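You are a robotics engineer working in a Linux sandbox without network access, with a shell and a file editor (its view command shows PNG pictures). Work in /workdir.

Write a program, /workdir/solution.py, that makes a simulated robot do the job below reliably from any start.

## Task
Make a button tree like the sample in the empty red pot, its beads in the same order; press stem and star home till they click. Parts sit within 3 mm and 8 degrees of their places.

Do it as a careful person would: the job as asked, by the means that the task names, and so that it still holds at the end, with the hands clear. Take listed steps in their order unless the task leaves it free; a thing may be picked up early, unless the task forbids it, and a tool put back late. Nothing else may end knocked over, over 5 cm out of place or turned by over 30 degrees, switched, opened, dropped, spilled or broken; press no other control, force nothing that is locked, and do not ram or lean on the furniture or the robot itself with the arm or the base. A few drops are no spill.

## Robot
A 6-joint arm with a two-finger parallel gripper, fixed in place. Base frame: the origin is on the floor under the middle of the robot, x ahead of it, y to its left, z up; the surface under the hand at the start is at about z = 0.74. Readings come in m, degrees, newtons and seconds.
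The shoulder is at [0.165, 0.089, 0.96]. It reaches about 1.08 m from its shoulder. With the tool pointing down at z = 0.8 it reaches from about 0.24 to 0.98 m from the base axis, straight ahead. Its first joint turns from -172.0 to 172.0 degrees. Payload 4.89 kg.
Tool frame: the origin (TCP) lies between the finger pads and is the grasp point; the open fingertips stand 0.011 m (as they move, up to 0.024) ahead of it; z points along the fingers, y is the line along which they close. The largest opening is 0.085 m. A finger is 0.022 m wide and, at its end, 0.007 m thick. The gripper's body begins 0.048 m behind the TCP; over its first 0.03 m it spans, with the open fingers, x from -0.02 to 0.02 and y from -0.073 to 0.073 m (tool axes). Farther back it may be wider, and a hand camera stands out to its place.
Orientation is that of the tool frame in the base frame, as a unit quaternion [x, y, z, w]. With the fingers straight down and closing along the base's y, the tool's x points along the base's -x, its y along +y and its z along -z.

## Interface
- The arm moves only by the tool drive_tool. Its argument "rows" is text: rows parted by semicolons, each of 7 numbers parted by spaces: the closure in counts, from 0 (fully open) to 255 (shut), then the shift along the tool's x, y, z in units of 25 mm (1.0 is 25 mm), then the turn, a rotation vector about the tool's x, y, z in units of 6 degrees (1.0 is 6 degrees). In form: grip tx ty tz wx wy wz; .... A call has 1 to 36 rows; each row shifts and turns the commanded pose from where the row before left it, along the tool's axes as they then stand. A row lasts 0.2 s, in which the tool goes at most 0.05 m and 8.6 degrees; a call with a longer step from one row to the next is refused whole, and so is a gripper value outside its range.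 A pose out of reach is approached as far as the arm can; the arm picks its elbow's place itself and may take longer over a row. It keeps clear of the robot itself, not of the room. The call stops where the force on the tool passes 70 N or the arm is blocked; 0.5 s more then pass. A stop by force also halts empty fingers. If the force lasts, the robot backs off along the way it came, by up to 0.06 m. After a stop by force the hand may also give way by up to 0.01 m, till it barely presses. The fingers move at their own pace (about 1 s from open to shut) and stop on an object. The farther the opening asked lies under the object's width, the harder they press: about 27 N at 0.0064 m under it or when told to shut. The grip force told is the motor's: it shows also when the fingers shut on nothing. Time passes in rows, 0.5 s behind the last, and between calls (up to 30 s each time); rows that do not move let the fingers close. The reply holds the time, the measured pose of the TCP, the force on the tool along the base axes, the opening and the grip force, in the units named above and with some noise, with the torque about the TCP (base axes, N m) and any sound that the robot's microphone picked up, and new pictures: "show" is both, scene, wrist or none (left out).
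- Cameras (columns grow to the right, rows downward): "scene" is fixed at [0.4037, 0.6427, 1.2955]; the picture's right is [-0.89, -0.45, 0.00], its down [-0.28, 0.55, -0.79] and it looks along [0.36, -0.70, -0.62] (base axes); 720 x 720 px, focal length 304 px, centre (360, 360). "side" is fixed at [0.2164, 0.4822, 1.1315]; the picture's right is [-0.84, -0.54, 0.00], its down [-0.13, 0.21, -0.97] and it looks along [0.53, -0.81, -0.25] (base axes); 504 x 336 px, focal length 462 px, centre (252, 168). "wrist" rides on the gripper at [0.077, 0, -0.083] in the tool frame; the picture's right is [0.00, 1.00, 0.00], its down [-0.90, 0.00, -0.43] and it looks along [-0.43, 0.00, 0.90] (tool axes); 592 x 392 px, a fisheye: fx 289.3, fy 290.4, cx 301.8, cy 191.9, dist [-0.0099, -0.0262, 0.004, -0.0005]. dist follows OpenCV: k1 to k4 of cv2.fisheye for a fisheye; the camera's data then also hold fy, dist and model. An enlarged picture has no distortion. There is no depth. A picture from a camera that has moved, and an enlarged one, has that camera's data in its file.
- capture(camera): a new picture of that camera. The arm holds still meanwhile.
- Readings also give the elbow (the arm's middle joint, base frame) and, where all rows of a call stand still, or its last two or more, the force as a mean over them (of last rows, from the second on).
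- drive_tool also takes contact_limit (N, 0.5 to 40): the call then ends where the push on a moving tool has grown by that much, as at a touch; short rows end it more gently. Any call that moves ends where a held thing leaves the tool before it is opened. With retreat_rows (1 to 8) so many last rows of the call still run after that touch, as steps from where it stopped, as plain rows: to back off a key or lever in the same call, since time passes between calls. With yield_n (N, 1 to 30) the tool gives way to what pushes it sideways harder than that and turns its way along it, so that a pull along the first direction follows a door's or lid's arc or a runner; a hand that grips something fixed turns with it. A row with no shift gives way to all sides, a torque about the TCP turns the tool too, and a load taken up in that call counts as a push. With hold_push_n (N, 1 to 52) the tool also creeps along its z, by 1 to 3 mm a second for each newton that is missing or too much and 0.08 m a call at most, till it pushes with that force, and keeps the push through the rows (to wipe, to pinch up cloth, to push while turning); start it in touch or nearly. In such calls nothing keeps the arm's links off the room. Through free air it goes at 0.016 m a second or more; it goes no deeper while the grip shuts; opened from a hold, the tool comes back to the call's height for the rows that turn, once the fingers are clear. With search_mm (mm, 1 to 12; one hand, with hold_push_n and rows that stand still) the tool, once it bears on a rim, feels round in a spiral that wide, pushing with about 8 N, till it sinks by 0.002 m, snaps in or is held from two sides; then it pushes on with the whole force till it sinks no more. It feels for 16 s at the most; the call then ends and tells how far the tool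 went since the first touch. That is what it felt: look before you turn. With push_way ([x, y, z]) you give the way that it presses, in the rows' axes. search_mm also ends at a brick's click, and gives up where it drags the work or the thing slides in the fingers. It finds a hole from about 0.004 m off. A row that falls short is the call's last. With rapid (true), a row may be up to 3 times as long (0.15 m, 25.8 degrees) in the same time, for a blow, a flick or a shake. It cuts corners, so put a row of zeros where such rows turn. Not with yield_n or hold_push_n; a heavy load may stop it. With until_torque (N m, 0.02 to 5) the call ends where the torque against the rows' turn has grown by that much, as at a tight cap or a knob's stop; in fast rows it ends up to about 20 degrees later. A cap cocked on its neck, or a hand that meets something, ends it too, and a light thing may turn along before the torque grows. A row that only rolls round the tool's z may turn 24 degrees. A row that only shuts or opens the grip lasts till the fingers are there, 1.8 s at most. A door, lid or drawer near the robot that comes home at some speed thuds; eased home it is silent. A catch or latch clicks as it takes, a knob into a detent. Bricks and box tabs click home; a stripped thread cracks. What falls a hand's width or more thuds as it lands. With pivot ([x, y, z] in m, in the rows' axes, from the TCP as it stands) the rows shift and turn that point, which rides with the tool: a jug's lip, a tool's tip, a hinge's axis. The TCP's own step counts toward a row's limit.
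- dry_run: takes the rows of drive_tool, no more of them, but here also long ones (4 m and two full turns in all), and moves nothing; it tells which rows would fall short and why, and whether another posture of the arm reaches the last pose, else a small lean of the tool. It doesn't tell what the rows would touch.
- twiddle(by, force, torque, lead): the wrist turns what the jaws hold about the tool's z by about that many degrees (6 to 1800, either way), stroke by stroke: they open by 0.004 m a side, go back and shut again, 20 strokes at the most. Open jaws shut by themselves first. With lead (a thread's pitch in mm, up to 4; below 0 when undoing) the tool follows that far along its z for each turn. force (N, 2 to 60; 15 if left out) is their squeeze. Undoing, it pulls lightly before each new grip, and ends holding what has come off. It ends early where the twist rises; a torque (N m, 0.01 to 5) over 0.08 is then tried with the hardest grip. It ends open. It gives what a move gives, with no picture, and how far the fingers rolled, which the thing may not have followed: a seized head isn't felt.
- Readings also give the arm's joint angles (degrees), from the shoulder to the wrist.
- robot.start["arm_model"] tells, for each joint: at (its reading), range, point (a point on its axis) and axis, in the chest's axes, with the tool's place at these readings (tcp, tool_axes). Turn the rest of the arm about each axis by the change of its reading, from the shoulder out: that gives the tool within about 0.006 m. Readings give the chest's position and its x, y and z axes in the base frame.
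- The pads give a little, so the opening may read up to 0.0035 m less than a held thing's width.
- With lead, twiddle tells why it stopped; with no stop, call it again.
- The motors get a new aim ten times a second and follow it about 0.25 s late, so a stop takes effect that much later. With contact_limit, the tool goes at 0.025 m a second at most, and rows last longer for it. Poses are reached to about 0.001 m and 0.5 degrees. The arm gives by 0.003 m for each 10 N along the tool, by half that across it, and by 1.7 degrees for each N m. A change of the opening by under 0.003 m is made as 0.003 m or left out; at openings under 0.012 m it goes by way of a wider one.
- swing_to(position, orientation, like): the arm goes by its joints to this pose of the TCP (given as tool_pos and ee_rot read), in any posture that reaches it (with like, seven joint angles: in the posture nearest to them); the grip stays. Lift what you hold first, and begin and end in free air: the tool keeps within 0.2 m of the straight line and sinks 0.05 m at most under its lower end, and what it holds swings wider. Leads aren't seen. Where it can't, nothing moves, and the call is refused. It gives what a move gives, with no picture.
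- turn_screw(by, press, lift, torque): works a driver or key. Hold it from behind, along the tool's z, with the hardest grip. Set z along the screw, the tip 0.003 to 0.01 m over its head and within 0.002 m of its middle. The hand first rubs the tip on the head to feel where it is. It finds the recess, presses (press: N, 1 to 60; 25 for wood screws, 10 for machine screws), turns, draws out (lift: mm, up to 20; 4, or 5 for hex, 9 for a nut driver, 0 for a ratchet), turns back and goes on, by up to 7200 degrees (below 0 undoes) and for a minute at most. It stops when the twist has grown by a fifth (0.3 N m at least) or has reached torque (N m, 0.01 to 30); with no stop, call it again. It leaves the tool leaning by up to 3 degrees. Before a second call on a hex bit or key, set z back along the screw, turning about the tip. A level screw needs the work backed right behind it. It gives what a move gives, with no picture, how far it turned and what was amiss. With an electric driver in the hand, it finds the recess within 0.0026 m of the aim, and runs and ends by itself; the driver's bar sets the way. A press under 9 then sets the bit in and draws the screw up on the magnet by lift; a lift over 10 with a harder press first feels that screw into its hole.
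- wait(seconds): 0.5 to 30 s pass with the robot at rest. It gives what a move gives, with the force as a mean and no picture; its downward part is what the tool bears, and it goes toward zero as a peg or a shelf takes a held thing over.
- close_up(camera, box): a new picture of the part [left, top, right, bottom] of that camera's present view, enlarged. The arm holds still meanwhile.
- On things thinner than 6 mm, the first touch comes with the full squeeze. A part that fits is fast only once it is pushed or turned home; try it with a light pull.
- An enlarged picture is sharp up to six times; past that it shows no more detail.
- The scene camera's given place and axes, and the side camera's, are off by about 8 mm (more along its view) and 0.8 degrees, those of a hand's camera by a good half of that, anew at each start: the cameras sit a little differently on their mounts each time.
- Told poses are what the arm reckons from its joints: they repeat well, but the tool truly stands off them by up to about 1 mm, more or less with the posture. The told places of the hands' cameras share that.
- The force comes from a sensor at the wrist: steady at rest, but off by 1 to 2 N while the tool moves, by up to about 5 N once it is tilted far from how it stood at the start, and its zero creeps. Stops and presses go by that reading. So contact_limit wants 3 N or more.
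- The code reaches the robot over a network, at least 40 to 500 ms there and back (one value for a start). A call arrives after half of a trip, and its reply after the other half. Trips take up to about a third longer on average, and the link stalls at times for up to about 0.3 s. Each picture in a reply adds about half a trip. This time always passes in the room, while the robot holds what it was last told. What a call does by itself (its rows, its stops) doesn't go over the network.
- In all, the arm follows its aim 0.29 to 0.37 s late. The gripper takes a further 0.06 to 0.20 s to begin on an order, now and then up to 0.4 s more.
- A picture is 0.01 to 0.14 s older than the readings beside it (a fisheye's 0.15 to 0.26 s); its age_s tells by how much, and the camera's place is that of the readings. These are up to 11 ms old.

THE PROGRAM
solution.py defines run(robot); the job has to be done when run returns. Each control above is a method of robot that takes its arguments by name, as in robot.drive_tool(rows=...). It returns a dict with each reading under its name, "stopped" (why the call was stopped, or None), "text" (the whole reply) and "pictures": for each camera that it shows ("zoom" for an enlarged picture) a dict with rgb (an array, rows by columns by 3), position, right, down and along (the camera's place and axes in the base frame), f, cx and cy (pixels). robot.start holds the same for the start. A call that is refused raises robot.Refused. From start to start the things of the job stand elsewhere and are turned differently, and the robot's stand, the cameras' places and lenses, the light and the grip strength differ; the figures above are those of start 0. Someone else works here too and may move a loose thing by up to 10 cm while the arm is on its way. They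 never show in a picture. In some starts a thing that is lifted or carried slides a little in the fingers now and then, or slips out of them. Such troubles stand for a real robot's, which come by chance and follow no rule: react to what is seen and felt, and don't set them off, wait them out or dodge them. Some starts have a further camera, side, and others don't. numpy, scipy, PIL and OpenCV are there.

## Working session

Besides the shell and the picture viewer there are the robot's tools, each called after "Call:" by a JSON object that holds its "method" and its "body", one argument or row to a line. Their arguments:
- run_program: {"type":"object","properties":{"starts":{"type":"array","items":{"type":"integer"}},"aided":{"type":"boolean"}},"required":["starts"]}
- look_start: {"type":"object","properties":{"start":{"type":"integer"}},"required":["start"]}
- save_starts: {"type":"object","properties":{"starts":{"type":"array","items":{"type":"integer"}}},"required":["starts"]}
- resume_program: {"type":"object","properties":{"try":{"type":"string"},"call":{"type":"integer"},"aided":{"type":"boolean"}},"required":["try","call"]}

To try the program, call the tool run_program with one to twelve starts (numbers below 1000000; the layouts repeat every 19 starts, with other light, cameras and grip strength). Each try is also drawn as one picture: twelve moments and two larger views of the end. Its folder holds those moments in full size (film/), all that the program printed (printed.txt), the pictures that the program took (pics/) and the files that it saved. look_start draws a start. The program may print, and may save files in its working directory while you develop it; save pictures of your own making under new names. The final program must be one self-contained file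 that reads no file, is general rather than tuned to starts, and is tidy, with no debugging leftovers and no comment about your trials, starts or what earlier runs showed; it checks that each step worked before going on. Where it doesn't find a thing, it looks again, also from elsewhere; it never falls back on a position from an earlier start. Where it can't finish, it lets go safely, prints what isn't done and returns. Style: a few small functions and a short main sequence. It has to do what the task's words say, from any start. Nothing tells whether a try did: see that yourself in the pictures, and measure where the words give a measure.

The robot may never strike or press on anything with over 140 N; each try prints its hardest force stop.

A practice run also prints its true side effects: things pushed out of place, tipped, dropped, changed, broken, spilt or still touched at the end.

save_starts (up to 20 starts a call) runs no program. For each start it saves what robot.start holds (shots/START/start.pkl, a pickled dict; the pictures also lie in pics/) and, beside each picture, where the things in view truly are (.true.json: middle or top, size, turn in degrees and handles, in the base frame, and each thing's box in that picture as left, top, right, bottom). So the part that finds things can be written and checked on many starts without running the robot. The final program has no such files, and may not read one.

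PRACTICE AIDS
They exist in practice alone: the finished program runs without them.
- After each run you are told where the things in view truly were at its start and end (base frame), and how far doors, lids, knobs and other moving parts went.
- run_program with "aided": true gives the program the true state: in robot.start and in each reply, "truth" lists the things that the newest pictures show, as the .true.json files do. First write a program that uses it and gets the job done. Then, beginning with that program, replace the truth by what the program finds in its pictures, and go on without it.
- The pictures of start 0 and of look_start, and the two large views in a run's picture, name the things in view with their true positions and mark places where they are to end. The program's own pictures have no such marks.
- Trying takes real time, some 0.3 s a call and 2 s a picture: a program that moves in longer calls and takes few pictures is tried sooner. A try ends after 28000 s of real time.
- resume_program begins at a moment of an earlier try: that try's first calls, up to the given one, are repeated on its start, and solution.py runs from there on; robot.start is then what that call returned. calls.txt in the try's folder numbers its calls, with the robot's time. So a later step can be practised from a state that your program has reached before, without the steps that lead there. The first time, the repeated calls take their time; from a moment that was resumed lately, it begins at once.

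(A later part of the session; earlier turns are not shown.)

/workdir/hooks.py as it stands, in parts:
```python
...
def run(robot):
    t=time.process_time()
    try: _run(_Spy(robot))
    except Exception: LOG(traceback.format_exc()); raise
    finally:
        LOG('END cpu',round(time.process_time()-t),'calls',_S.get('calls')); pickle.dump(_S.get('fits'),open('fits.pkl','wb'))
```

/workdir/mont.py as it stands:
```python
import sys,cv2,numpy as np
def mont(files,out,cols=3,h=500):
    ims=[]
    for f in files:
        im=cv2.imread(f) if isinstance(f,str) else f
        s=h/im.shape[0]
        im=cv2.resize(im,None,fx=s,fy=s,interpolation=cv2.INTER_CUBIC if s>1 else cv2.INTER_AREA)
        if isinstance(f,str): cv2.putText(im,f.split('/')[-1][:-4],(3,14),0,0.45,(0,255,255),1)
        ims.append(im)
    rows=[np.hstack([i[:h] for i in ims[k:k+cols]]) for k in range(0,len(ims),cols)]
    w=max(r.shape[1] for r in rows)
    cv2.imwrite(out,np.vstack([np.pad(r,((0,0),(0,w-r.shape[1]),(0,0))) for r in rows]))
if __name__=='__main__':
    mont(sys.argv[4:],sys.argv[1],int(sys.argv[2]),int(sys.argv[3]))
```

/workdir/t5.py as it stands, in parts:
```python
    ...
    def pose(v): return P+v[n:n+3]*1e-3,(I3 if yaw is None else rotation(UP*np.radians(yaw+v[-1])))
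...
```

Call:
{"method": "run_program", "body": {
  "starts": [1,2,3,4],
  "aided": true
}}

```text
start 1: the program crashed; ended at 752 s after 339 calls; force stops 0; side effects: none; picture: runs/011_start1/film.png
truly, at the start (base frame, m): empty tree pot middle [0.732, -0.165, 0.763], turned -7.0 degrees; trunk reel middle [0.588, -0.263, 0.753], turned -18.0 degrees; largest tree button middle [0.46, -0.406, 0.745], turned 73.0 degrees; barrel bead middle [0.87, -0.046, 0.748], turned -58.0 degrees; large tree button middle [0.555, -0.363, 0.745], turned -177.0 degrees; barrel bead middle [0.479, -0.022, 0.748], turned 52.0 degrees; medium tree button middle [0.92, -0.442, 0.745], turned 102.0 degrees; barrel bead middle [0.792, -0.257, 0.748], turned -67.0 degrees; small tree button middle [0.506, -0.115, 0.744], turned -180.0 degrees; barrel bead middle [0.918, -0.145, 0.748], turned -51.0 degrees; smallest tree button middle [0.593, -0.199, 0.744], turned 113.0 degrees; barrel bead middle [0.723, -0.275, 0.748], turned -85.0 degrees; tree stem middle [0.824, -0.365, 0.839], turned -119.0 degrees; tree star middle [0.779, -0.34, 0.786], turned -119.0 degrees; large turntable middle [0.66, 0.118, 0.757], turned -65.0 degrees; long spacer middle [0.6, 0.247, 0.762], turned -90.0 degrees
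truly, at the end (base frame, m): empty tree pot middle [0.732, -0.165, 0.763], turned -8.0 degrees; trunk reel middle [0.732, -0.165, 0.799], turned -48.0 degrees; largest tree button middle [0.731, -0.165, 0.816], turned 96.0 degrees; barrel bead middle [0.731, -0.165, 0.829], turned -29.0 degrees; large tree button middle [0.731, -0.165, 0.841], turned -178.0 degrees; barrel bead middle [0.731, -0.165, 0.854], turned 54.0 degrees; medium tree button middle [0.731, -0.165, 0.866], turned -179.0 degrees; barrel bead middle [0.731, -0.165, 0.878], turned -121.0 degrees; small tree button middle [0.731, -0.165, 0.891], turned 178.0 degrees; barrel bead middle [0.519, -0.168, 0.75], turned -133.0 degrees; smallest tree button middle [0.593, -0.199, 0.744], turned 113.0 degrees; barrel bead middle [0.723, -0.275, 0.748], turned -85.0 degrees; tree stem middle [0.731, -0.165, 0.855], turned -104.0 degrees; tree star middle [0.779, -0.34, 0.786], turned -119.0 degrees; short spacer middle [0.6, 0.306, 0.748], turned -90.0 degrees; long spacer middle [0.6, 0.247, 0.762], turned -90.0 degrees
Trying again: the bead is not down on the tree.
Trying again: the bead is not down on the tree.
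Traceback (most recent call last):
  File "solution.py", line 993, in add
    thread(hand, room, tree, thing)
    ~~~~~~^^^^^^^^^^^^^^^^^^^^^^^^^
  File "solution.py", line 1091, in g
    try: out=f(*a,**k)
             ~^^^^^^^^
  File "solution.py", line 979, in thread
    raise Failed(f"the {thing.name} is not down on the tree")
<run_path>.Failed: the bead is not down on the tree

During handling of the above exception, another exception occurred:

Traceback (most recent call last):
  File "solution.py", line 1104, in run
    try: _run(_Spy(robot))
         ~~~~^^^^^^^^^^^^^
  File "solution.py", line 1044, in run
    add(hand, room, tree, piece)
    ~~~^^^^^^^^^^^^^^^^^^^^^^^^^
  File "solution.py", line 1091, in g
    try: out=f(*a,**k)
             ~^^^^^^^^
  File "solution.py", line 1001, in add
    find_again(hand, room, thing)
    ~~~~~~~~~~^^^^^^^^^^^^^^^^^^^
  File "solution.py", line 1091, in g
    try: out=f(*a,**k)
             ~^^^^^^^^
  File "solution.py", line 805, in find_again
    found, = gather(hand, room, [thing.shape], thing.place)
             ~~~~~~^^^^^^^^^^^^^^^^^^^^^^^^^^^^^^^^^^^^^^^^
  File "solution.py", line 738, in gather
    search(hand, room, "a part", finder)
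    ~~~~~~^^^^^^^^^^^^^^^^^^^^^^^^^^^^^^
  File "solution.py", line 653, in search
    raise Failed(f"{what} cannot be found")
<run_path>.Failed: a part cannot be found

start 2: the program crashed; ended at 1077 s after 500 calls; force stops 0; side effects: tree pink is still touched; picture: runs/011_start2/film.png
truly, at the start (base frame, m): empty tree pot middle [0.825, -0.311, 0.763], turned 112.0 degrees; trunk reel middle [0.713, -0.087, 0.753], turned -24.0 degrees; largest tree button middle [0.888, -0.047, 0.745], turned 69.0 degrees; barrel bead middle [0.88, -0.188, 0.748], turned -22.0 degrees; large tree button middle [0.497, -0.404, 0.745], turned -73.0 degrees; barrel bead middle [0.661, -0.345, 0.748], turned -23.0 degrees; medium tree button middle [0.576, -0.24, 0.745], turned 103.0 degrees; barrel bead middle [0.839, -0.201, 0.748], turned -143.0 degrees; small tree button middle [0.702, -0.192, 0.744], turned 15.0 degrees; barrel bead middle [0.482, -0.198, 0.748], turned -34.0 degrees; smallest tree button middle [0.652, -0.532, 0.744], turned -26.0 degrees; barrel bead middle [0.782, -0.162, 0.748], turned 46.0 degrees; tree stem middle [0.809, -0.459, 0.839], turned -104.0 degrees; tree star middle [0.758, -0.447, 0.786], turned -104.0 degrees
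truly, at the end (base frame, m): empty tree pot middle [0.825, -0.311, 0.763], turned 112.0 degrees; trunk reel middle [0.826, -0.311, 0.799], turned -94.0 degrees; largest tree button middle [0.825, -0.311, 0.816], turned 60.0 degrees; barrel bead middle [0.826, -0.311, 0.829], turned -30.0 degrees; large tree button middle [0.826, -0.311, 0.841], turned -69.0 degrees; barrel bead middle [0.826, -0.311, 0.853], turned -18.0 degrees; medium tree button middle [0.825, -0.311, 0.866], turned 100.0 degrees; barrel bead middle [0.826, -0.312, 0.878], turned -159.0 degrees; small tree button middle [0.826, -0.311, 0.891], turned 17.0 degrees; barrel bead middle [0.826, -0.311, 0.903], turned -35.0 degrees; smallest tree button middle [0.826, -0.312, 0.916], turned 63.0 degrees; barrel bead middle [0.726, -0.366, 1.049], turned 76.0 degrees; tree stem middle [0.826, -0.312, 0.855], turned -45.0 degrees; tree star middle [0.758, -0.447, 0.786], turned -105.0 degrees; stem holder middle [0.783, -0.453, 0.757], turned -105.0 degrees; sample button tree middle [0.991, -0.25, 0.859], turned -96.0 degrees
Trying again: the bead does not go on.
Trying again: the bead does not go on.
Trying again: the bead does not go on.
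Trying again: the bead does not go on.
Traceback (most recent call last):
  File "solution.py", line 1104, in run
    try: _run(_Spy(robot))
         ~~~~^^^^^^^^^^^^^
  File "solution.py", line 1044, in run
    add(hand, room, tree, piece)
    ~~~^^^^^^^^^^^^^^^^^^^^^^^^^
  File "solution.py", line 1091, in g
    try: out=f(*a,**k)
             ~^^^^^^^^
  File "solution.py", line 993, in add
    thread(hand, room, tree, thing)
    ~~~~~~^^^^^^^^^^^^^^^^^^^^^^^^^
  File "solution.py", line 1091, in g
    try: out=f(*a,**k)
             ~^^^^^^^^
  File "solution.py", line 973, in thread
    start_on(hand, room, tree)
    ~~~~~~~~^^^^^^^^^^^^^^^^^^
  File "solution.py", line 1091, in g
    try: out=f(*a,**k)
             ~^^^^^^^^
  File "solution.py", line 934, in start_on
    raise Failed(f"the {hand.load.name} does not go on")
<run_path>.Failed: the bead does not go on

start 3: the program crashed; ended at 23 s after 12 calls; force stops 0; side effects: none; picture: runs/011_start3/film.png
truly, at the start (base frame, m): empty tree pot middle [0.439, -0.058, 0.763], turned 116.0 degrees; trunk reel middle [0.862, -0.042, 0.753], turned -17.0 degrees; largest tree button middle [0.81, -0.352, 0.745], turned -46.0 degrees; barrel bead middle [0.739, -0.247, 0.748], turned 100.0 degrees; large tree button middle [0.681, -0.135, 0.745], turned -29.0 degrees; barrel bead middle [0.524, -0.415, 0.748], turned 72.0 degrees; medium tree button middle [0.865, -0.117, 0.745], turned -30.0 degrees; barrel bead middle [0.635, -0.203, 0.748], turned -125.0 degrees; small tree button middle [0.561, -0.366, 0.744], turned 77.0 degrees; barrel bead middle [0.533, -0.105, 0.748], turned 50.0 degrees; smallest tree button middle [0.69, -0.447, 0.744], turned 35.0 degrees; barrel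 bead middle [0.611, -0.073, 0.748], turned 64.0 degrees; tree stem middle [0.687, -0.324, 0.839], turned -64.0 degrees; tree star middle [0.64, -0.347, 0.786], turned -64.0 degrees; long spacer middle [0.55, 0.247, 0.762], turned -90.0 degrees; large turntable middle [0.61, 0.118, 0.757], turned -65.0 degrees
truly, at the end (base frame, m): empty tree pot middle [0.439, -0.058, 0.763], turned 116.0 degrees; trunk reel middle [0.862, -0.042, 0.753], turned -17.0 degrees; largest tree button middle [0.81, -0.352, 0.745], turned -46.0 degrees; barrel bead middle [0.739, -0.247, 0.748], turned 100.0 degrees; large tree button middle [0.681, -0.135, 0.745], turned -29.0 degrees; barrel bead middle [0.524, -0.415, 0.748], turned 72.0 degrees; medium tree button middle [0.865, -0.117, 0.745], turned -30.0 degrees; barrel bead middle [0.635, -0.203, 0.748], turned -125.0 degrees; small tree button middle [0.561, -0.366, 0.744], turned 77.0 degrees; barrel bead middle [0.533, -0.105, 0.748], turned 50.0 degrees; smallest tree button middle [0.69, -0.447, 0.744], turned 35.0 degrees; barrel bead middle [0.611, -0.073, 0.748], turned 64.0 degrees; tree stem middle [0.687, -0.324, 0.839], turned -64.0 degrees; tree star middle [0.64, -0.347, 0.786], turned -64.0 degrees; bead tin middle [0.945, -0.047, 0.759], turned -90.0 degrees; sample button tree middle [0.933, -0.24, 0.859], turned -87.0 degrees
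Traceback (most recent call last):
  File "solution.py", line 1104, in run
    try: _run(_Spy(robot))
         ~~~~^^^^^^^^^^^^^
  File "solution.py", line 1041, in run
    pot, pieces = take_stock(hand, room)
                  ~~~~~~~~~~^^^^^^^^^^^^
  File "solution.py", line 1012, in take_stock
    sample = search(hand, room, "the sample", lambda: find_pot(hand, room, "sample", SAMPLE_MARKS))
  File "solution.py", line 650, in search
    found = finder()
  File "solution.py", line 1012, in <lambda>
    sample = search(hand, room, "the sample", lambda: find_pot(hand, room, "sample", SAMPLE_MARKS))
                                                      ~~~~~~~~^^^^^^^^^^^^^^^^^^^^^^^^^^^^^^^^^^^^
  File "solution.py", line 659, in find_pot
    face(hand, room, place, 0.42, tilt=10)
    ~~~~^^^^^^^^^^^^^^^^^^^^^^^^^^^^^^^^^^
  File "solution.py", line 618, in face
    go(hand, room, cheapest(poses, costs + ((YAWS - yaw) / 40) ** 2 + ((TILTS - tilt) / 8) ** 2, "look"))
    ~~^^^^^^^^^^^^^^^^^^^^^^^^^^^^^^^^^^^^^^^^^^^^^^^^^^^^^^^^^^^^^^^^^^^^^^^^^^^^^^^^^^^^^^^^^^^^^^^^^^^
  File "solution.py", line 1091, in g
    try: out=f(*a,**k)
             ~^^^^^^^^
  File "solution.py", line 594, in go
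    arrived = hand.follow(*room.way(hand.pose, goal, hand.gap, hand.load))
                           ~~~~~~~~^^^^^^^^^^^^^^^^^^^^^^^^^^^^^^^^^^^^^^
  File "solution.py", line 568, in way
    raise Failed("there is no clear way for the arm")
<run_path>.Failed: there is no clear way for the arm

start 4: the program crashed; ended at 103 s after 48 calls; force stops 0; side effects: none; picture: runs/011_start4/film.png
truly, at the start (base frame, m): empty tree pot middle [0.634, -0.036, 0.763], turned -30.0 degrees; trunk reel middle [0.795, -0.175, 0.753], turned 132.0 degrees; largest tree button middle [0.4, -0.123, 0.745], turned -119.0 degrees; barrel bead middle [0.64, 0.054, 0.748], turned 76.0 degrees; large tree button middle [0.493, 0.045, 0.745], turned 34.0 degrees; barrel bead middle [0.693, -0.128, 0.748], turned 80.0 degrees; medium tree button middle [0.772, -0.006, 0.745], turned 94.0 degrees; barrel bead middle [0.51, -0.044, 0.748], turned 152.0 degrees; small tree button middle [0.726, -0.189, 0.744], turned -58.0 degrees; barrel bead middle [0.832, 0.022, 0.748], turned 22.0 degrees; smallest tree button middle [0.888, -0.352, 0.744], turned 24.0 degrees; barrel bead middle [0.846, 0.096, 0.748], turned -7.0 degrees; tree stem middle [0.732, -0.26, 0.839], turned -78.0 degrees; tree star middle [0.681, -0.27, 0.786], turned -78.0 degrees; large turntable middle [0.61, 0.218, 0.757], turned -65.0 degrees
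truly, at the end (base frame, m): empty tree pot middle [0.56, -0.076, 0.763], turned -35.0 degrees; trunk reel middle [0.795, -0.175, 0.753], turned 132.0 degrees; largest tree button middle [0.4, -0.123, 0.745], turned -119.0 degrees; barrel bead middle [0.64, 0.054, 0.748], turned 76.0 degrees; large tree button middle [0.493, 0.045, 0.745], turned 34.0 degrees; barrel bead middle [0.693, -0.128, 0.748], turned 80.0 degrees; medium tree button middle [0.772, -0.006, 0.745], turned 94.0 degrees; barrel bead middle [0.51, -0.044, 0.748], turned 152.0 degrees; small tree button middle [0.726, -0.189, 0.744], turned -58.0 degrees; barrel bead middle [0.832, 0.022, 0.748], turned 22.0 degrees; smallest tree button middle [0.888, -0.352, 0.744], turned 24.0 degrees; barrel bead middle [0.846, 0.096, 0.748], turned -7.0 degrees; tree stem middle [0.732, -0.26, 0.839], turned -78.0 degrees; tree star middle [0.681, -0.27, 0.786], turned -78.0 degrees; stem holder middle [0.706, -0.265, 0.757], turned -78.0 degrees; large turntable middle [0.61, 0.218, 0.757], turned -65.0 degrees
Traceback (most recent call last):
  File "solution.py", line 1104, in run
    try: _run(_Spy(robot))
         ~~~~^^^^^^^^^^^^^
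  File "solution.py", line 1041, in run
    pot, pieces = take_stock(hand, room)
                  ~~~~~~~~~~^^^^^^^^^^^^
  File "solution.py", line 1019, in take_stock
    calibrate(hand, room, pot)
    ~~~~~~~~~^^^^^^^^^^^^^^^^^
  File "solution.py", line 1091, in g
    try: out=f(*a,**k)
             ~^^^^^^^^
  File "solution.py", line 686, in calibrate
    raise Failed("the views of the pot do not agree")
<run_path>.Failed: the views of the pot do not agree
```

```bash
cd /workdir; sed -i 's/except Exception: LOG(traceback.format_exc()); raise/except Exception as e: LOG(traceback.format_exc()); print("CRASH",repr(e))/' hooks.py; cat > lg.sh <<'E'
#!/bin/bash
# lg.sh run [from] [to]
awk -v a=${2:-0} -v b=${3:-99999} '$1+0>=a && $1+0<=b && /^ *[0-9]+\.[0-9] /' runs/$1/log.txt | sed 's/stopped in row/row/; s/the force on the tool changed by as much as was asked/contact/; s/; the commanded pose[^h]*\(the row.s line, as far along as the tool got\|the measured one\)//; s/; the commanded pose now lies on the row.s line, as far along as the tool got//; s/; the commanded pose is now the measured one//; s/array//g; s/  */ /g' | grep -v " hover \| start_on call\| thread (\| pick (" | cut -c1-170
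E
chmod +x lg.sh; ./lg.sh 011_start1 540 700 | grep -v identify | head -70
```

```text
 544.9 fit#117 POT m=0.19 at [0.9556 0.3432 0.7631] moved [16.8 35.7 0.1] ax [0. 0.] ERR [223.6 508.2 0.1] tilt 0
 544.9 go [ 0.6299 -0.2221 1.0665 30. 15. ] call 242
 550.6 fit#118 POT m=0.63 at [ 0.732 -0.1642 0.7625] moved [ 3.2 0.8 -0.5] ax [0. 0.] ERR [-0. 0.8 -0.5] tilt 0
 550.6 go [ 0.7544 -0.1642 0.9917 0. -0.3451] call 244
 554.5 fit#119 STEM m=0.33 at [ 0.7189 -0.1647 0.855 ] moved [-13. -0.6 0. ] ax [0. 0.] ERR [-14.1 0.3 0. ] tilt 0
 554.5 fit#120 BEAD m=0.69 at [ 0.754 -0.1632 0.9745] moved [-0.1 0.8 0.5] ax [ 1. -0.4] ERR [-1. 0.8 0.5] tilt 0
 557.6 lower [ 0.7189 -0.1647 0.943 ] 0.001 call 248
 560.7 lower [ 0.732 -0.1642 0.897 ] 0.003 call 249
 562.1 stop: row 4: contact heard None F [0. 0.4 0.3] pose [ 0.7212 -0.1651 0.9635 -0.1155 0.9168] gap 0.019
 562.1 release ('bead', ([ 0.9171, -0.1439, 0.748 ])) 0.904 call 250
 563.4 stop: None heard thud F [0.05 0.39 0.57] pose [ 0.7212 -0.1652 0.9635 -0.1155 0.9168] gap 0.0357
 565.2 fit#121 BEAD m=0.29 at [ 0.7295 -0.1639 0.895 ] moved [-2.5 0.2 -9. ] ax [0. 0.] ERR [-3.5 1.1 42. ] tilt 0
 565.2 !!! thread Failed: the bead is not down on the tree
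 565.2 find_again ('bead', ([ 0.732 , -0.1642, 0.904 ])) call 253
 565.2 survey call 253
 565.2 go [ 0.5 0. 1.18 0. 15. ] call 253
 569.6 go [ 0.5292 -0.0355 1.1231 0. -10. ] call 255
 572.6 go [ 0.5292 -0.267 1.1231 0. -10. ] call 257
 576.2 go [ 0.7715 -0.267 1.1233 0. -5. ] call 259
 579.9 go [ 0.805 -0.0355 1.1231 0. -10. ] call 261
 583.5 -> [ 0.2905 -0.497 ] [1.089 0.604] [ 0.6475 -0.1513 0.74 ]
 583.5 go [ 0.6336 -0.165 0.9741 0. 5. ] call 263
 588.2 fit#122 REEL m=0.23 at [ 0.663 -0.1657 0.753 ] moved [ 0.5 -0.7 0. ] ax [0. 0.] ERR [-69. -0.7 -46. ] tilt 0
 588.2 fit#123 BEAD m=0.77 at [ 0.6642 -0.1649 0.748 ] moved [1.7 0.1 0. ] ax [0. 0.] ERR [-0.8 1.1 0. ] tilt 0
 588.2 fit#124 B43 m=0.22 at [ 0.667 -0.1649 0.7445] moved [4.5 0.1 0. ] ax [0. 0.] ERR [74. 34.1 0.5] tilt 0
 588.2 fit#125 B36 m=0.25 at [ 0.6671 -0.1648 0.7445] moved [4.6 0.2 0. ] ax [0. 0.] ERR [74.1 34.2 0.5] tilt 0
 588.2 fit#126 B29 m=0.36 at [ 0.6669 -0.1649 0.7445] moved [4.4 0.1 0. ] ax [0. 0.] ERR [73.9 34.1 0.5] tilt 0
 588.2 -> bead [0.7 0.27 0.04]
 590.4 go [ 0.6596 -0.1649 0.8038 0. 15. ] call 266
 593.9 fit#127 BEAD m=0.76 at [ 0.6639 -0.165 0.748 ] moved [-0.3 -0.1 0. ] ax [0. 0.] ERR [-1.1 1. 0. ] tilt 0
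 602.8 go [ 0.7353 -0.1647 0.9944 0. 14.9318] call 272
 606.7 fit#128 STEM m=0.33 at [ 0.7085 -0.1645 0.855 ] moved [-10.5 0.2 0. ] ax [0. 0.] ERR [-24.5 0.5 0. ] tilt 1
 606.7 fit#129 BEAD m=0.73 at [ 0.7413 -0.1633 0.9737] moved [-0.6 0.8 0.2] ax [0.8 0.6] ERR [-1.7 0.7 0.7] tilt 0
 609.5 lower [ 0.7085 -0.1645 0.943 ] 0.001 call 276
 612.6 lower [ 0.732 -0.1642 0.897 ] 0.003 call 277
 617.5 release ('bead', ([ 0.6639, -0.165 , 0.748 ])) 0.904 call 278
 618.8 stop: None heard thud F [ 0.41 -0.02 1.97] pose [ 0.7252 -0.1658 0.9254 -0.0467 15.6288] gap 0.0357
 621.0 fit#130 BEAD m=0.16 at [ 0.7296 -0.1586 0.8996] moved [-2.3 5.6 -4.4] ax [0. 0.] ERR [-1.4 6.4 45.6] tilt 0
 621.0 !!! thread Failed: the bead is not down on the tree
 621.0 find_again ('bead', ([ 0.732 , -0.1642, 0.904 ])) call 281
 621.0 survey call 281
 621.0 go [ 0.5 0. 1.18 0. 15. ] call 281
 625.4 go [ 0.5292 -0.0355 1.1231 0. -10. ] call 283
 628.5 go [ 0.5292 -0.267 1.1231 0. -10. ] call 285
 632.1 go [ 0.7715 -0.267 1.1233 0. -5. ] call 287
 635.7 go [ 0.805 -0.0355 1.1231 0. -10. ] call 289
 639.3 -> [ 0.2905 -0.497 ] [1.089 0.604] [ 0.6475 -0.1513 0.74 ]
 639.3 go [ 0.4886 -0.1675 0.9741 0. 5. ] call 291
 644.8 fit#131 REEL m=0.17 at [ 0.5175 -0.1689 0.753 ] moved [-0. -1.4 0. ] ax [0. 0.] ERR [-214.5 -3.9 -46. ] tilt 0
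 644.8 fit#132 BEAD m=0.27 at [ 0.5174 -0.1638 0.748 ] moved [-0.1 3.7 0. ] ax [0. 0.] ERR [-1.6 4.2 -2. ] tilt 90
 644.8 fit#133 B43 m=0.14 at [ 0.5213 -0.1631 0.7445] moved [3.8 4.4 0. ] ax [0. 0.] ERR [-71.7 35.9 0.5] tilt 0
 644.8 fit#134 B36 m=0.15 at [ 0.5203 -0.1633 0.7445] moved [2.8 4.2 0. ] ax [0. 0.] ERR [-72.7 35.7 0.5] tilt 0
 644.8 fit#135 B29 m=0.21 at [ 0.5202 -0.1632 0.7445] moved [2.7 4.3 0. ] ax [0. 0.] ERR [-72.8 35.8 0.5] tilt 0
 644.8 go [0.5711 0.2475 0.9741 0. 5. ] call 293
 650.9 fit#136 REEL m=0.21 at [0.6029 0.2497 0.753 ] moved [2.9 2.2 0. ] ax [0. 0.] ERR [-129.1 414.7 -46. ] tilt 0
 650.9 fit#137 BEAD m=0.24 at [0.6098 0.2499 0.748 ] moved [9.8 2.4 0. ] ax [0. 0.] ERR [ 90.8 417.9 -2. ] tilt 90
 650.9 fit#138 B36 m=0.14 at [0.6067 0.2493 0.7445] moved [6.7 1.8 0. ] ax [0. 0.] ERR [-124.3 414.3 -71.5] tilt 0
 650.9 fit#139 B29 m=0.26 at [0.6137 0.2494 0.7445] moved [13.7 1.9 0. ] ax [0. 0.] ERR [-117.3 414.4 -71.5] tilt 0
 650.9 go [0.5736 0.27 0.9741 0. 5. ] call 295
 654.3 fit#140 REEL m=0.17 at [0.6016 0.2521 0.753 ] moved [ -0.9 -17.9 0. ] ax [0. 0.] ERR [-130.4 417.1 -46. ] tilt 0
 654.3 fit#141 BEAD m=0.13 at [0.5936 0.252 0.748 ] moved [ -8.9 -18. 0. ] ax [0. 0.] ERR [ 74.6 420. -2. ] tilt 90
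 654.3 fit#142 B36 m=0.14 at [0.6074 0.2484 0.7445] moved [ 4.9 -21.6 0. ] ax [0. 0.] ERR [-123.6 413.4 -71.5] tilt 0
 654.3 fit#143 B29 m=0.06 at [0.6052 0.2708 0.7445] moved [2.7 0.8 0. ] ax [0. 0.] ERR [-125.8 435.8 -71.5] tilt 0
 654.3 go [0.5711 0.31 0.9741 0. 5. ] call 297
 657.9 fit#144 REEL m=0.21 at [0.5948 0.308 0.753 ] moved [-5.2 -2. 0. ] ax [0. 0.] ERR [-137.2 473. -46. ] tilt 0
 657.9 fit#145 BEAD m=0.33 at [0.6005 0.3076 0.748 ] moved [ 0.5 -2.4 0. ] ax [0. 0.] ERR [ 81.5 475.6 -2. ] tilt 90
 657.9 fit#146 B36 m=0.17 at [0.6012 0.3075 0.7445] moved [ 1.2 -2.5 0. ] ax [0. 0.] ERR [-129.8 472.5 -71.5] tilt 0
 657.9 fit#147 B29 m=0.27 at [0.6011 0.3079 0.7445] moved [ 1.1 -2.1 0. ] ax [0. 0.] ERR [-129.9 472.9 -71.5] tilt 0
 657.9 go [0.5711 0.365 0.9741 0. 5. ] call 299
 661.5 fit#148 REEL m=0.48 at [0.5919 0.3663 0.753 ] moved [-8.1 1.3 0. ] ax [0. 0.] ERR [-140.1 531.3 -46. ] tilt 0
```

```bash
cd /workdir && ./lg.sh 011_start2 640 790 | head -60; echo; ./lg.sh 011_start3; ./lg.sh 011_start4 20
```

```text
 641.4 lower [ 0.8176 -0.3108 0.943 ] 0.001 call 280
 643.7 stop: row 8: contact heard None F [-0.1 -0.8 0.6] pose [ 0.8189 -0.3104 0.9738 0.0015 1.4896] gap 0.0192
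 645.9 go [ 0.8403 -0.3098 0.9908 0. 1.3329] call 282
 648.3 fit#128 STEM m=0.29 at [ 0.8174 -0.3107 0.855 ] moved [-0.3 0.2 0. ] ax [0. 0.] ERR [-8.6 0.3 0. ] tilt 0
 648.3 find_tree_again call 284
 648.3 survey call 284
 648.3 go [ 0.5 0. 1.18 0. 15. ] call 284
 653.8 go [ 0.5704 -0.058 1.1231 0. -10. ] call 286
 657.0 go [ 0.5704 -0.2895 1.1231 0. -10. ] call 288
 660.8 go [ 0.7794 -0.2895 1.1206 0. 0. ] call 290
 664.4 go [ 0.8128 -0.058 1.1233 0. -5. ] call 292
 668.2 -> [ 0.2905 -0.547 ] [1.089 0.604] [ 0.6887 -0.1737 0.74 ]
 668.2 go [ 0.7334 -0.385 1.0665 40. 15. ] call 294
 674.7 fit#129 POT m=0.63 at [ 0.8244 -0.3115 0.763 ] moved [ 3.6 0.2 -0. ] ax [0. 0.] ERR [-0.6 -0.5 -0. ] tilt 0
 674.7 go [ 0.8471 -0.3105 0.9908 0. 1.3329] call 296
 678.9 fit#130 STEM m=0.38 at [ 0.8177 -0.3108 0.855 ] moved [-6.7 0.7 0. ] ax [0. 0.] ERR [-8.3 0.2 0. ] tilt 0
 678.9 fit#131 BEAD m=0.62 at [ 0.8454 -0.3106 0.9742] moved [-0.7 0.3 0.4] ax [-0.2 -0.2] ERR [-1.6 -0.6 1.2] tilt 1
 681.9 lower [ 0.8177 -0.3108 0.943 ] 0.001 call 300
 684.2 stop: row 9: contact heard None F [-0.4 -0.5 0.4] pose [ 0.8195 -0.3098 0.9738 -0.1146 1.1459] gap 0.0192
 686.4 go [ 0.8411 -0.3101 0.9904 0. 1.1701] call 302
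 688.8 fit#132 STEM m=0.29 at [ 0.8178 -0.3109 0.855 ] moved [ 0.1 -0.2 0. ] ax [0. 0.] ERR [-8.2 0.1 0. ] tilt 0
 688.8 find_tree_again call 304
 688.8 survey call 304
 688.8 go [ 0.5 0. 1.18 0. 15. ] call 304
 694.4 go [ 0.5704 -0.058 1.1231 0. -10. ] call 306
 697.6 go [ 0.5704 -0.2895 1.1231 0. -10. ] call 308
 701.4 go [ 0.7794 -0.2895 1.1206 0. 0. ] call 310
 704.9 go [ 0.8128 -0.058 1.1233 0. -5. ] call 312
 708.7 -> [ 0.2905 -0.547 ] [1.089 0.604] [ 0.6887 -0.1737 0.74 ]
 708.7 go [ 0.7338 -0.3846 1.0665 40. 15. ] call 314
 715.3 fit#133 POT m=0.66 at [ 0.8245 -0.3113 0.7629] moved [ 3.3 -0. -0.1] ax [0. 0.] ERR [-0.5 -0.3 -0.1] tilt 0
 715.3 !!! start_on Failed: the bead does not go on
 715.3 !!! thread Failed: the bead does not go on
 715.3 go [ 0.8479 -0.3105 0.9904 0. 1.1701] call 316
 719.5 fit#134 STEM m=0.38 at [ 0.8181 -0.3109 0.855 ] moved [-6.4 0.3 0. ] ax [0. 0.] ERR [-7.9 0.1 0. ] tilt 0
 719.5 fit#135 BEAD m=0.64 at [ 0.8465 -0.3114 0.9726] moved [ 0.3 -0.2 -1. ] ax [-0.3 -0.1] ERR [-1.5 -0.4 0.6] tilt 1
 722.5 lower [ 0.8181 -0.3109 0.943 ] 0.001 call 320
 724.7 stop: row 8: contact heard None F [0.2 0.1 0.8] pose [ 0.8196 -0.3098 0.9738 0.1166 1.0315] gap 0.0192
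 726.9 go [ 0.8413 -0.31 0.9915 0. 0.9937] call 322
 729.3 fit#136 STEM m=0.27 at [ 0.8178 -0.3109 0.855 ] moved [-0.3 0. 0. ] ax [0. 0.] ERR [-8.2 0.1 0. ] tilt 0
 729.3 find_tree_again call 324
 729.3 survey call 324
 729.3 go [ 0.5 0. 1.18 0. 15. ] call 324
 734.8 go [ 0.5704 -0.058 1.1231 0. -10. ] call 326
 738.0 go [ 0.5704 -0.2895 1.1231 0. -10. ] call 328
 741.7 go [ 0.7794 -0.2895 1.1206 0. 0. ] call 330
 745.3 go [ 0.8128 -0.058 1.1233 0. -5. ] call 332
 749.1 -> [ 0.2905 -0.547 ] [1.089 0.604] [ 0.6887 -0.1737 0.74 ]
 749.1 go [ 0.7224 -0.3683 1.0665 30. 15. ] call 334
 755.6 fit#137 POT m=0.63 at [ 0.8247 -0.3114 0.7629] moved [ 3.4 -0.1 -0.1] ax [0. 0.] ERR [-0.3 -0.4 -0.1] tilt 0
 755.6 go [ 0.8478 -0.3104 0.9915 0. 0.9937] call 336
 759.6 fit#138 STEM m=0.34 at [ 0.8184 -0.3109 0.855 ] moved [-6.3 0.5 0. ] ax [0. 0.] ERR [-7.6 0.1 0. ] tilt 0
 759.6 fit#139 BEAD m=0.62 at [ 0.846 -0.3111 0.9741] moved [ 0. -0.1 0.8] ax [ 0.1 -0. ] ERR [-2. -1.1 1.1] tilt 1
 762.6 lower [ 0.8184 -0.3109 0.943 ] 0.001 call 340
 765.0 stop: row 9: contact heard None F [ 0.1 -0.5 1. ] pose [ 0.8199 -0.3103 0.9738 -0.0023 1.1459] gap 0.0192
 767.1 go [ 0.8415 -0.3099 0.9907 0. 1.2912] call 342
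 769.5 fit#140 STEM m=0.29 at [ 0.8181 -0.3115 0.855 ] moved [-0.3 -0.6 0. ] ax [0. 0.] ERR [-7.9 -0.5 0. ] tilt 0
 769.5 find_tree_again call 344
 769.5 survey call 344
 769.5 go [ 0.5 0. 1.18 0. 15. ] call 344

 3.4 survey call 2
 3.4 go [ 0.5 0. 1.18 0. 15. ] call 2
 6.8 go [ 0.6642 -0.0268 1.1231 0. -10. ] call 4
 10.7 go [ 0.6642 -0.2582 1.1231 0. -10. ] call 6
 14.8 go [ 0.8095 -0.2778 1.1067 10. 10. ] call 8
 18.4 go [ 0.8732 -0.0268 1.1206 0. 0. ] call 10
 22.7 -> [ 0.2755 -0.4995] [1.044 0.604] [ 0.7825 -0.1425 0.74 ]
 22.7 go [ 0.7923 -0.2438 1.0554 0. 20. ] call 12
 22.7 !!! go Failed: there is no clear way for the arm
 22.7 Traceback (most recent call last):
 22.7 END cpu 4 calls 12
 20.1 -> [ 0.233 -0.412] [1.0415 0.604 ] [ 0.685 -0.0837 0.74 ]
 20.1 go [ 0.8073 -0.065 1.0554 0. 20. ] call 12
 25.2 fit#1 POT m=0.60 at [ 0.9462 -0.0625 0.7678] moved [-1.3 2.5 4.8] ax [0. 0.] ERR [312.2 -26.5 4.8] tilt 0
 25.2 go [ 0.6537 -0.2687 1.1261 0. 20. ] call 14
 30.3 fit#2 STEM m=0.18 at [ 0.7164 -0.268 0.839 ] moved [-8.6 0.7 0. ] ax [0. 0.] ERR [-15.6 -8. 0. ] tilt 0
 30.3 go [ 0.5028 0.1508 1.1261 0. 20. ] call 16
 35.4 fit#3 STEM m=0.01 at [0.5754 0.1481 0.839 ] moved [ 1.3 -2.8 0. ] ax [0. 0.] ERR [-156.6 408.1 0. ] tilt 0
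 35.4 go [ 0.6769 0.175 1.1261 0. 20. ] call 18
 39.1 fit#4 STEM m=0.00 at [0.7482 0.175 0.839 ] moved [0. 0. 0.] ax [0. 0.] ERR [ 16.2 435. 0. ] tilt 0
 39.1 survey 35.0 call 20
 39.1 go [ 0.5 0. 1.18 0. 15. ] call 20
 43.2 go [ 0.5207 -0.0806 1.1231 -40. -10. ] call 22
 47.0 go [ 0.6264 -0.2507 1.1233 -30. -5. ] call 24
 50.5 go [ 0.8281 -0.0691 1.1206 -40. 0. ] call 26
 54.5 go [ 0.7466 0.0775 1.1231 -40. -10. ] call 28
 57.9 -> [ 0.2305 -0.4095] [1.0365 0.604 ] [ 0.685 -0.0837 0.74 ]
 57.9 go [ 0.6484 -0.2644 1.1261 0. 20. ] call 30
 64.0 fit#5 STEM m=0.52 at [ 0.7279 -0.2682 0.839 ] moved [ 8.2 -3.8 0. ] ax [0. 0.] ERR [-4.1 -8.2 0. ] tilt 0
 64.0 go [ 0.5165 -0.0815 1.0665 20. 15. ] call 32
 69.8 fit#6 POT m=0.88 at [ 0.6298 -0.0465 0.7687] moved [ 6. -4. 5.7] ax [0. 0.] ERR [ -4.2 -10.5 5.7] tilt 0
 69.8 calibrate ('pot', ([ 0.6298, -0.0465, 0.763 ])) call 34
 69.8 go [ 0.5673 -0.0465 0.9791 0. 0. ] call 34
 73.6 fit#7 POT m=0.84 at [ 0.6282 -0.0441 0.7701] moved [-1.5 2.4 7.1] ax [0. 0.] ERR [-5.8 -8.1 7.1] tilt 0
 73.6 go [ 0.5661 -0.0465 0.8617 0. 25. ] call 36
 77.1 fit#8 POT m=0.82 at [ 0.6256 -0.044 0.7673] moved [-4.2 2.5 4.3] ax [0. 0.] ERR [-8.4 -8. 4.3] tilt 0
 77.1 go [ 0.664 -0.1406 0.9228 -70. -20. ] call 38
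 82.2 fit#9 POT m=0.86 at [ 0.6249 -0.037 0.7717] moved [-4.9 9.5 8.7] ax [0. 0.] ERR [-9.1 -1. 8.7] tilt 0
 82.2 go [ 0.6279 -0.0487 0.9021 -130. 15. ] call 40
 86.8 fit#10 POT m=0.85 at [ 0.6315 -0.0261 0.769 ] moved [ 1.7 20.4 6. ] ax [0. 0.] ERR [-2.5 9.9 6. ] tilt 0
 86.8 go [ 0.6645 -0.0465 0.8252 0. -25. ] call 42
 93.3 fit#11 POT m=0.06 at [ 0.627 -0.0307 0.771 ] moved [-2.8 15.8 8. ] ax [0. 0.] ERR [67. 45.3 8. ] tilt 0
 93.3 go [ 0.6264 -0.0557 0.8678 70. 10. ] call 44
 98.2 fit#12 POT m=0.07 at [ 0.6474 -0.062 0.7559] moved [ 17.6 -15.6 -7.1] ax [0. 0.] ERR [87.4 14. -7.1] tilt 0
 98.2 go [ 0.635 -0.0527 0.9541 130. -20. ] call 46
 102.7 fit#13 POT m=0.06 at [ 0.6405 -0.0318 0.7546] moved [10.7 14.7 -8.4] ax [0. 0.] ERR [80.5 44.2 -8.4] tilt 0
 102.7 !!! calibrate Failed: the views of the pot do not agree
 102.7 Traceback (most recent call last):
 102.7 END cpu 11 calls 48
```

```bash
cd /workdir && ./lg.sh 011_start1 470 545 | grep "fit#" ; ./lg.sh 011_start2 560 642 | grep "fit#"; grep -h "STEM m" runs/011_start[12]/log.txt | cut -c1-130 | head -24; cd runs; python3 ../mont.py ../v/m.png 4 380 011_start1/fit11[0-9].jpg 011_start1/fit128.jpg 011_start2/fit130.jpg
```

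```text
 471.9 fit#112 BEAD m=0.76 at [ 0.9171 -0.1439 0.748 ] moved [-0.3 0. 0. ] ax [0. 0.] ERR [-0.9 1.1 0. ] tilt 0
 483.8 fit#113 STEM m=0.29 at [ 0.7192 -0.164 0.855 ] moved [-13.3 -0.1 0. ] ax [0. 0.] ERR [-13.8 1. 0. ] tilt 0
 510.2 fit#114 POT m=0.08 at [0.7296 0.5014 0.7629] moved [ 4.6 -19.5 -0.1] ax [0. 0.] ERR [ -2.4 666.4 -0.1] tilt 0
 514.2 fit#115 POT m=0.18 at [0.956 0.3429 0.7621] moved [13.5 32.9 -0.9] ax [0. 0.] ERR [224. 507.9 -0.9] tilt 0
 518.7 fit#116 POT m=0.14 at [0.7657 0.463 0.7624] moved [12.3 -3.7 -0.6] ax [0. 0.] ERR [ 33.7 628. -0.6] tilt 0
 544.9 fit#117 POT m=0.19 at [0.9556 0.3432 0.7631] moved [16.8 35.7 0.1] ax [0. 0.] ERR [223.6 508.2 0.1] tilt 0
 574.6 fit#118 BEAD m=0.53 at [ 0.825 -0.3103 0.9055] moved [0.1 0.6 1.5] ax [0. 0.] ERR [-1. -0.3 2.5] tilt 0
 581.6 fit#119 B29 m=0.76 at [ 0.6518 -0.5321 0.7445] moved [ 0.3 -0.2 0. ] ax [0. 0.] ERR [-0.2 -0.1 0.5] tilt 0
 595.3 fit#120 STEM m=0.57 at [ 0.8258 -0.3103 0.855 ] moved [1.4 1.3 0. ] ax [0. 0.] ERR [-0.2 0.7 0. ] tilt 1
 595.3 fit#121 B29 m=0.75 at [ 0.8493 -0.3124 0.9706] moved [-1.1 -0.9 -0.4] ax [ 0.1 -0.3] ERR [ 0.3 -0.4 -0.4] tilt 0
 609.0 fit#122 B29 m=0.62 at [ 0.8249 -0.3108 0.9155] moved [ 0. 0.1 -1. ] ax [0. 0.] ERR [-0.1 -0.8 -0.5] tilt 0
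 615.5 fit#123 BEAD m=0.66 at [ 0.7813 -0.1622 0.748 ] moved [ 0. -0.1 0. ] ax [0. 0.] ERR [-0.7 -0.2 0. ] tilt 0
 628.8 fit#124 STEM m=0.37 at [ 0.8185 -0.3105 0.855 ] moved [-7.3 -0.2 0. ] ax [0. 0.] ERR [-7.5 0.5 0. ] tilt 0
 628.8 fit#125 BEAD m=0.62 at [ 0.8455 -0.3109 0.9759] moved [-0.9 -0.8 0.9] ax [ 0.7 -0.2] ERR [-1.5 -0.9 0.9] tilt 0
 638.6 fit#126 STEM m=0.36 at [ 0.8176 -0.3108 0.855 ] moved [-0.9 -0.4 0. ] ax [0. 0.] ERR [-8.4 0.2 0. ] tilt 0
 638.6 fit#127 BEAD m=0.63 at [ 0.8406 -0.3104 0.9744] moved [ 0.3 -0.2 0.1] ax [ 0.4 -0.2] ERR [-1.4 -0.4 1.4] tilt 1
  30.1   fit#2 STEM m=0.57 at [ 0.8247 -0.3612  0.839 ] moved [4.7 0.1 0. ] ax [0. 0.] ERR [0.7 3.8 0. ] tilt 0
 154.4   fit#77 STEM m=0.60 at [ 0.8242 -0.3644  0.839 ] moved [-0.5 -3.2  0. ] ax [0. 0.] ERR [0.2 0.6 0. ] tilt 0
 167.7   fit#79 STEM m=0.68 at [ 0.7312 -0.1638  0.8966] moved [-0.2  0.9 -0.3] ax [-0.2  0. ] ERR [-0.8  1.2 -0.4] tilt 0
 203.0   fit#81 STEM m=0.53 at [ 0.7313 -0.1633  0.855 ] moved [-0.3  0.8  0. ] ax [0. 0.] ERR [-0.7  1.7  0. ] tilt 0
 239.7   fit#85 STEM m=0.51 at [ 0.7326 -0.1657  0.855 ] moved [ 1.3 -2.3  0. ] ax [0. 0.] ERR [-0.4  0.3  0. ] tilt 1
 274.4   fit#89 STEM m=0.50 at [ 0.7309 -0.1657  0.855 ] moved [-1.6 -0.1  0. ] ax [0. 0.] ERR [-1.1  0.3  0. ] tilt 1
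 309.8   fit#93 STEM m=0.51 at [ 0.7314 -0.1637  0.855 ] moved [0.5 2.  0. ] ax [0. 0.] ERR [-0.6  1.3  0. ] tilt 0
 345.6   fit#97 STEM m=0.52 at [ 0.7314 -0.1645  0.855 ] moved [-0.  -0.8  0. ] ax [0. 0.] ERR [-0.6  1.5  0. ] tilt 0
 379.7   fit#101 STEM m=0.59 at [ 0.7332 -0.1639  0.855 ] moved [1.8 0.6 0. ] ax [0. 0.] ERR [0.2 1.1 0. ] tilt 0
 415.9   fit#105 STEM m=0.55 at [ 0.7314 -0.1636  0.855 ] moved [-1.8  0.3  0. ] ax [0. 0.] ERR [-0.6  1.4  0. ] tilt 0
 450.9   fit#109 STEM m=0.52 at [ 0.7325 -0.1638  0.855 ] moved [ 1.  -0.2  0. ] ax [0. 0.] ERR [-0.5  1.2  0. ] tilt 0
 483.8   fit#113 STEM m=0.29 at [ 0.7192 -0.164   0.855 ] moved [-13.3  -0.1   0. ] ax [0. 0.] ERR [-13.8   1.    0. ] tilt 0
 554.5   fit#119 STEM m=0.33 at [ 0.7189 -0.1647  0.855 ] moved [-13.   -0.6   0. ] ax [0. 0.] ERR [-14.1   0.3   0. ] tilt 0
 606.7   fit#128 STEM m=0.33 at [ 0.7085 -0.1645  0.855 ] moved [-10.5   0.2   0. ] ax [0. 0.] ERR [-24.5   0.5   0. ] tilt 1
  33.4   fit#2 STEM m=0.59 at [ 0.8095 -0.4591  0.839 ] moved [ 3.3 -1.6  0. ] ax [0. 0.] ERR [ 0.5 -0.1  0. ] tilt 0
 156.1   fit#72 STEM m=0.58 at [ 0.808  -0.4602  0.839 ] moved [-1.5 -1.1  0. ] ax [0. 0.] ERR [-1.  -1.2  0. ] tilt 0
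 169.8   fit#74 STEM m=0.66 at [ 0.8249 -0.3126  0.898 ] moved [-0.7 -0.6  0.1] ax [-0.5 -0.4] ERR [-0.1 -0.6 -0. ] tilt 0
 238.4   fit#82 STEM m=0.58 at [ 0.8253 -0.3121  0.855 ] moved [ 0.5 -0.7  0. ] ax [0. 0.] ERR [-0.7 -1.1  0. ] tilt 0
 275.6   fit#86 STEM m=0.54 at [ 0.8252 -0.3121  0.855 ] moved [-0. -0.  0.] ax [0. 0.] ERR [-0.8 -1.1  0. ] tilt 0
 311.4   fit#90 STEM m=0.36 at [ 0.824  -0.3078  0.855 ] moved [-1.2  4.3  0. ] ax [0. 0.] ERR [-1.   1.2  0. ] tilt 1
 347.9   fit#94 STEM m=0.57 at [ 0.8255 -0.3119  0.855 ] moved [ 1.5 -4.1  0. ] ax [0. 0.] ERR [-0.5 -0.9  0. ] tilt 0
 383.6   fit#98 STEM m=0.53 at [ 0.8247 -0.3121  0.855 ] moved [-0.9 -0.2  0. ] ax [0. 0.] ERR [-0.3 -1.1  0. ] tilt 0
 419.8   fit#102 STEM m=0.58 at [ 0.8259 -0.3117  0.855 ] moved [1.2 0.4 0. ] ax [0. 0.] ERR [-0.1 -0.7  0. ] tilt 0
 455.9   fit#106 STEM m=0.57 at [ 0.8237 -0.3121  0.855 ] moved [-2.1 -0.4  0. ] ax [0. 0.] ERR [-1.3 -1.1  0. ] tilt 0
```

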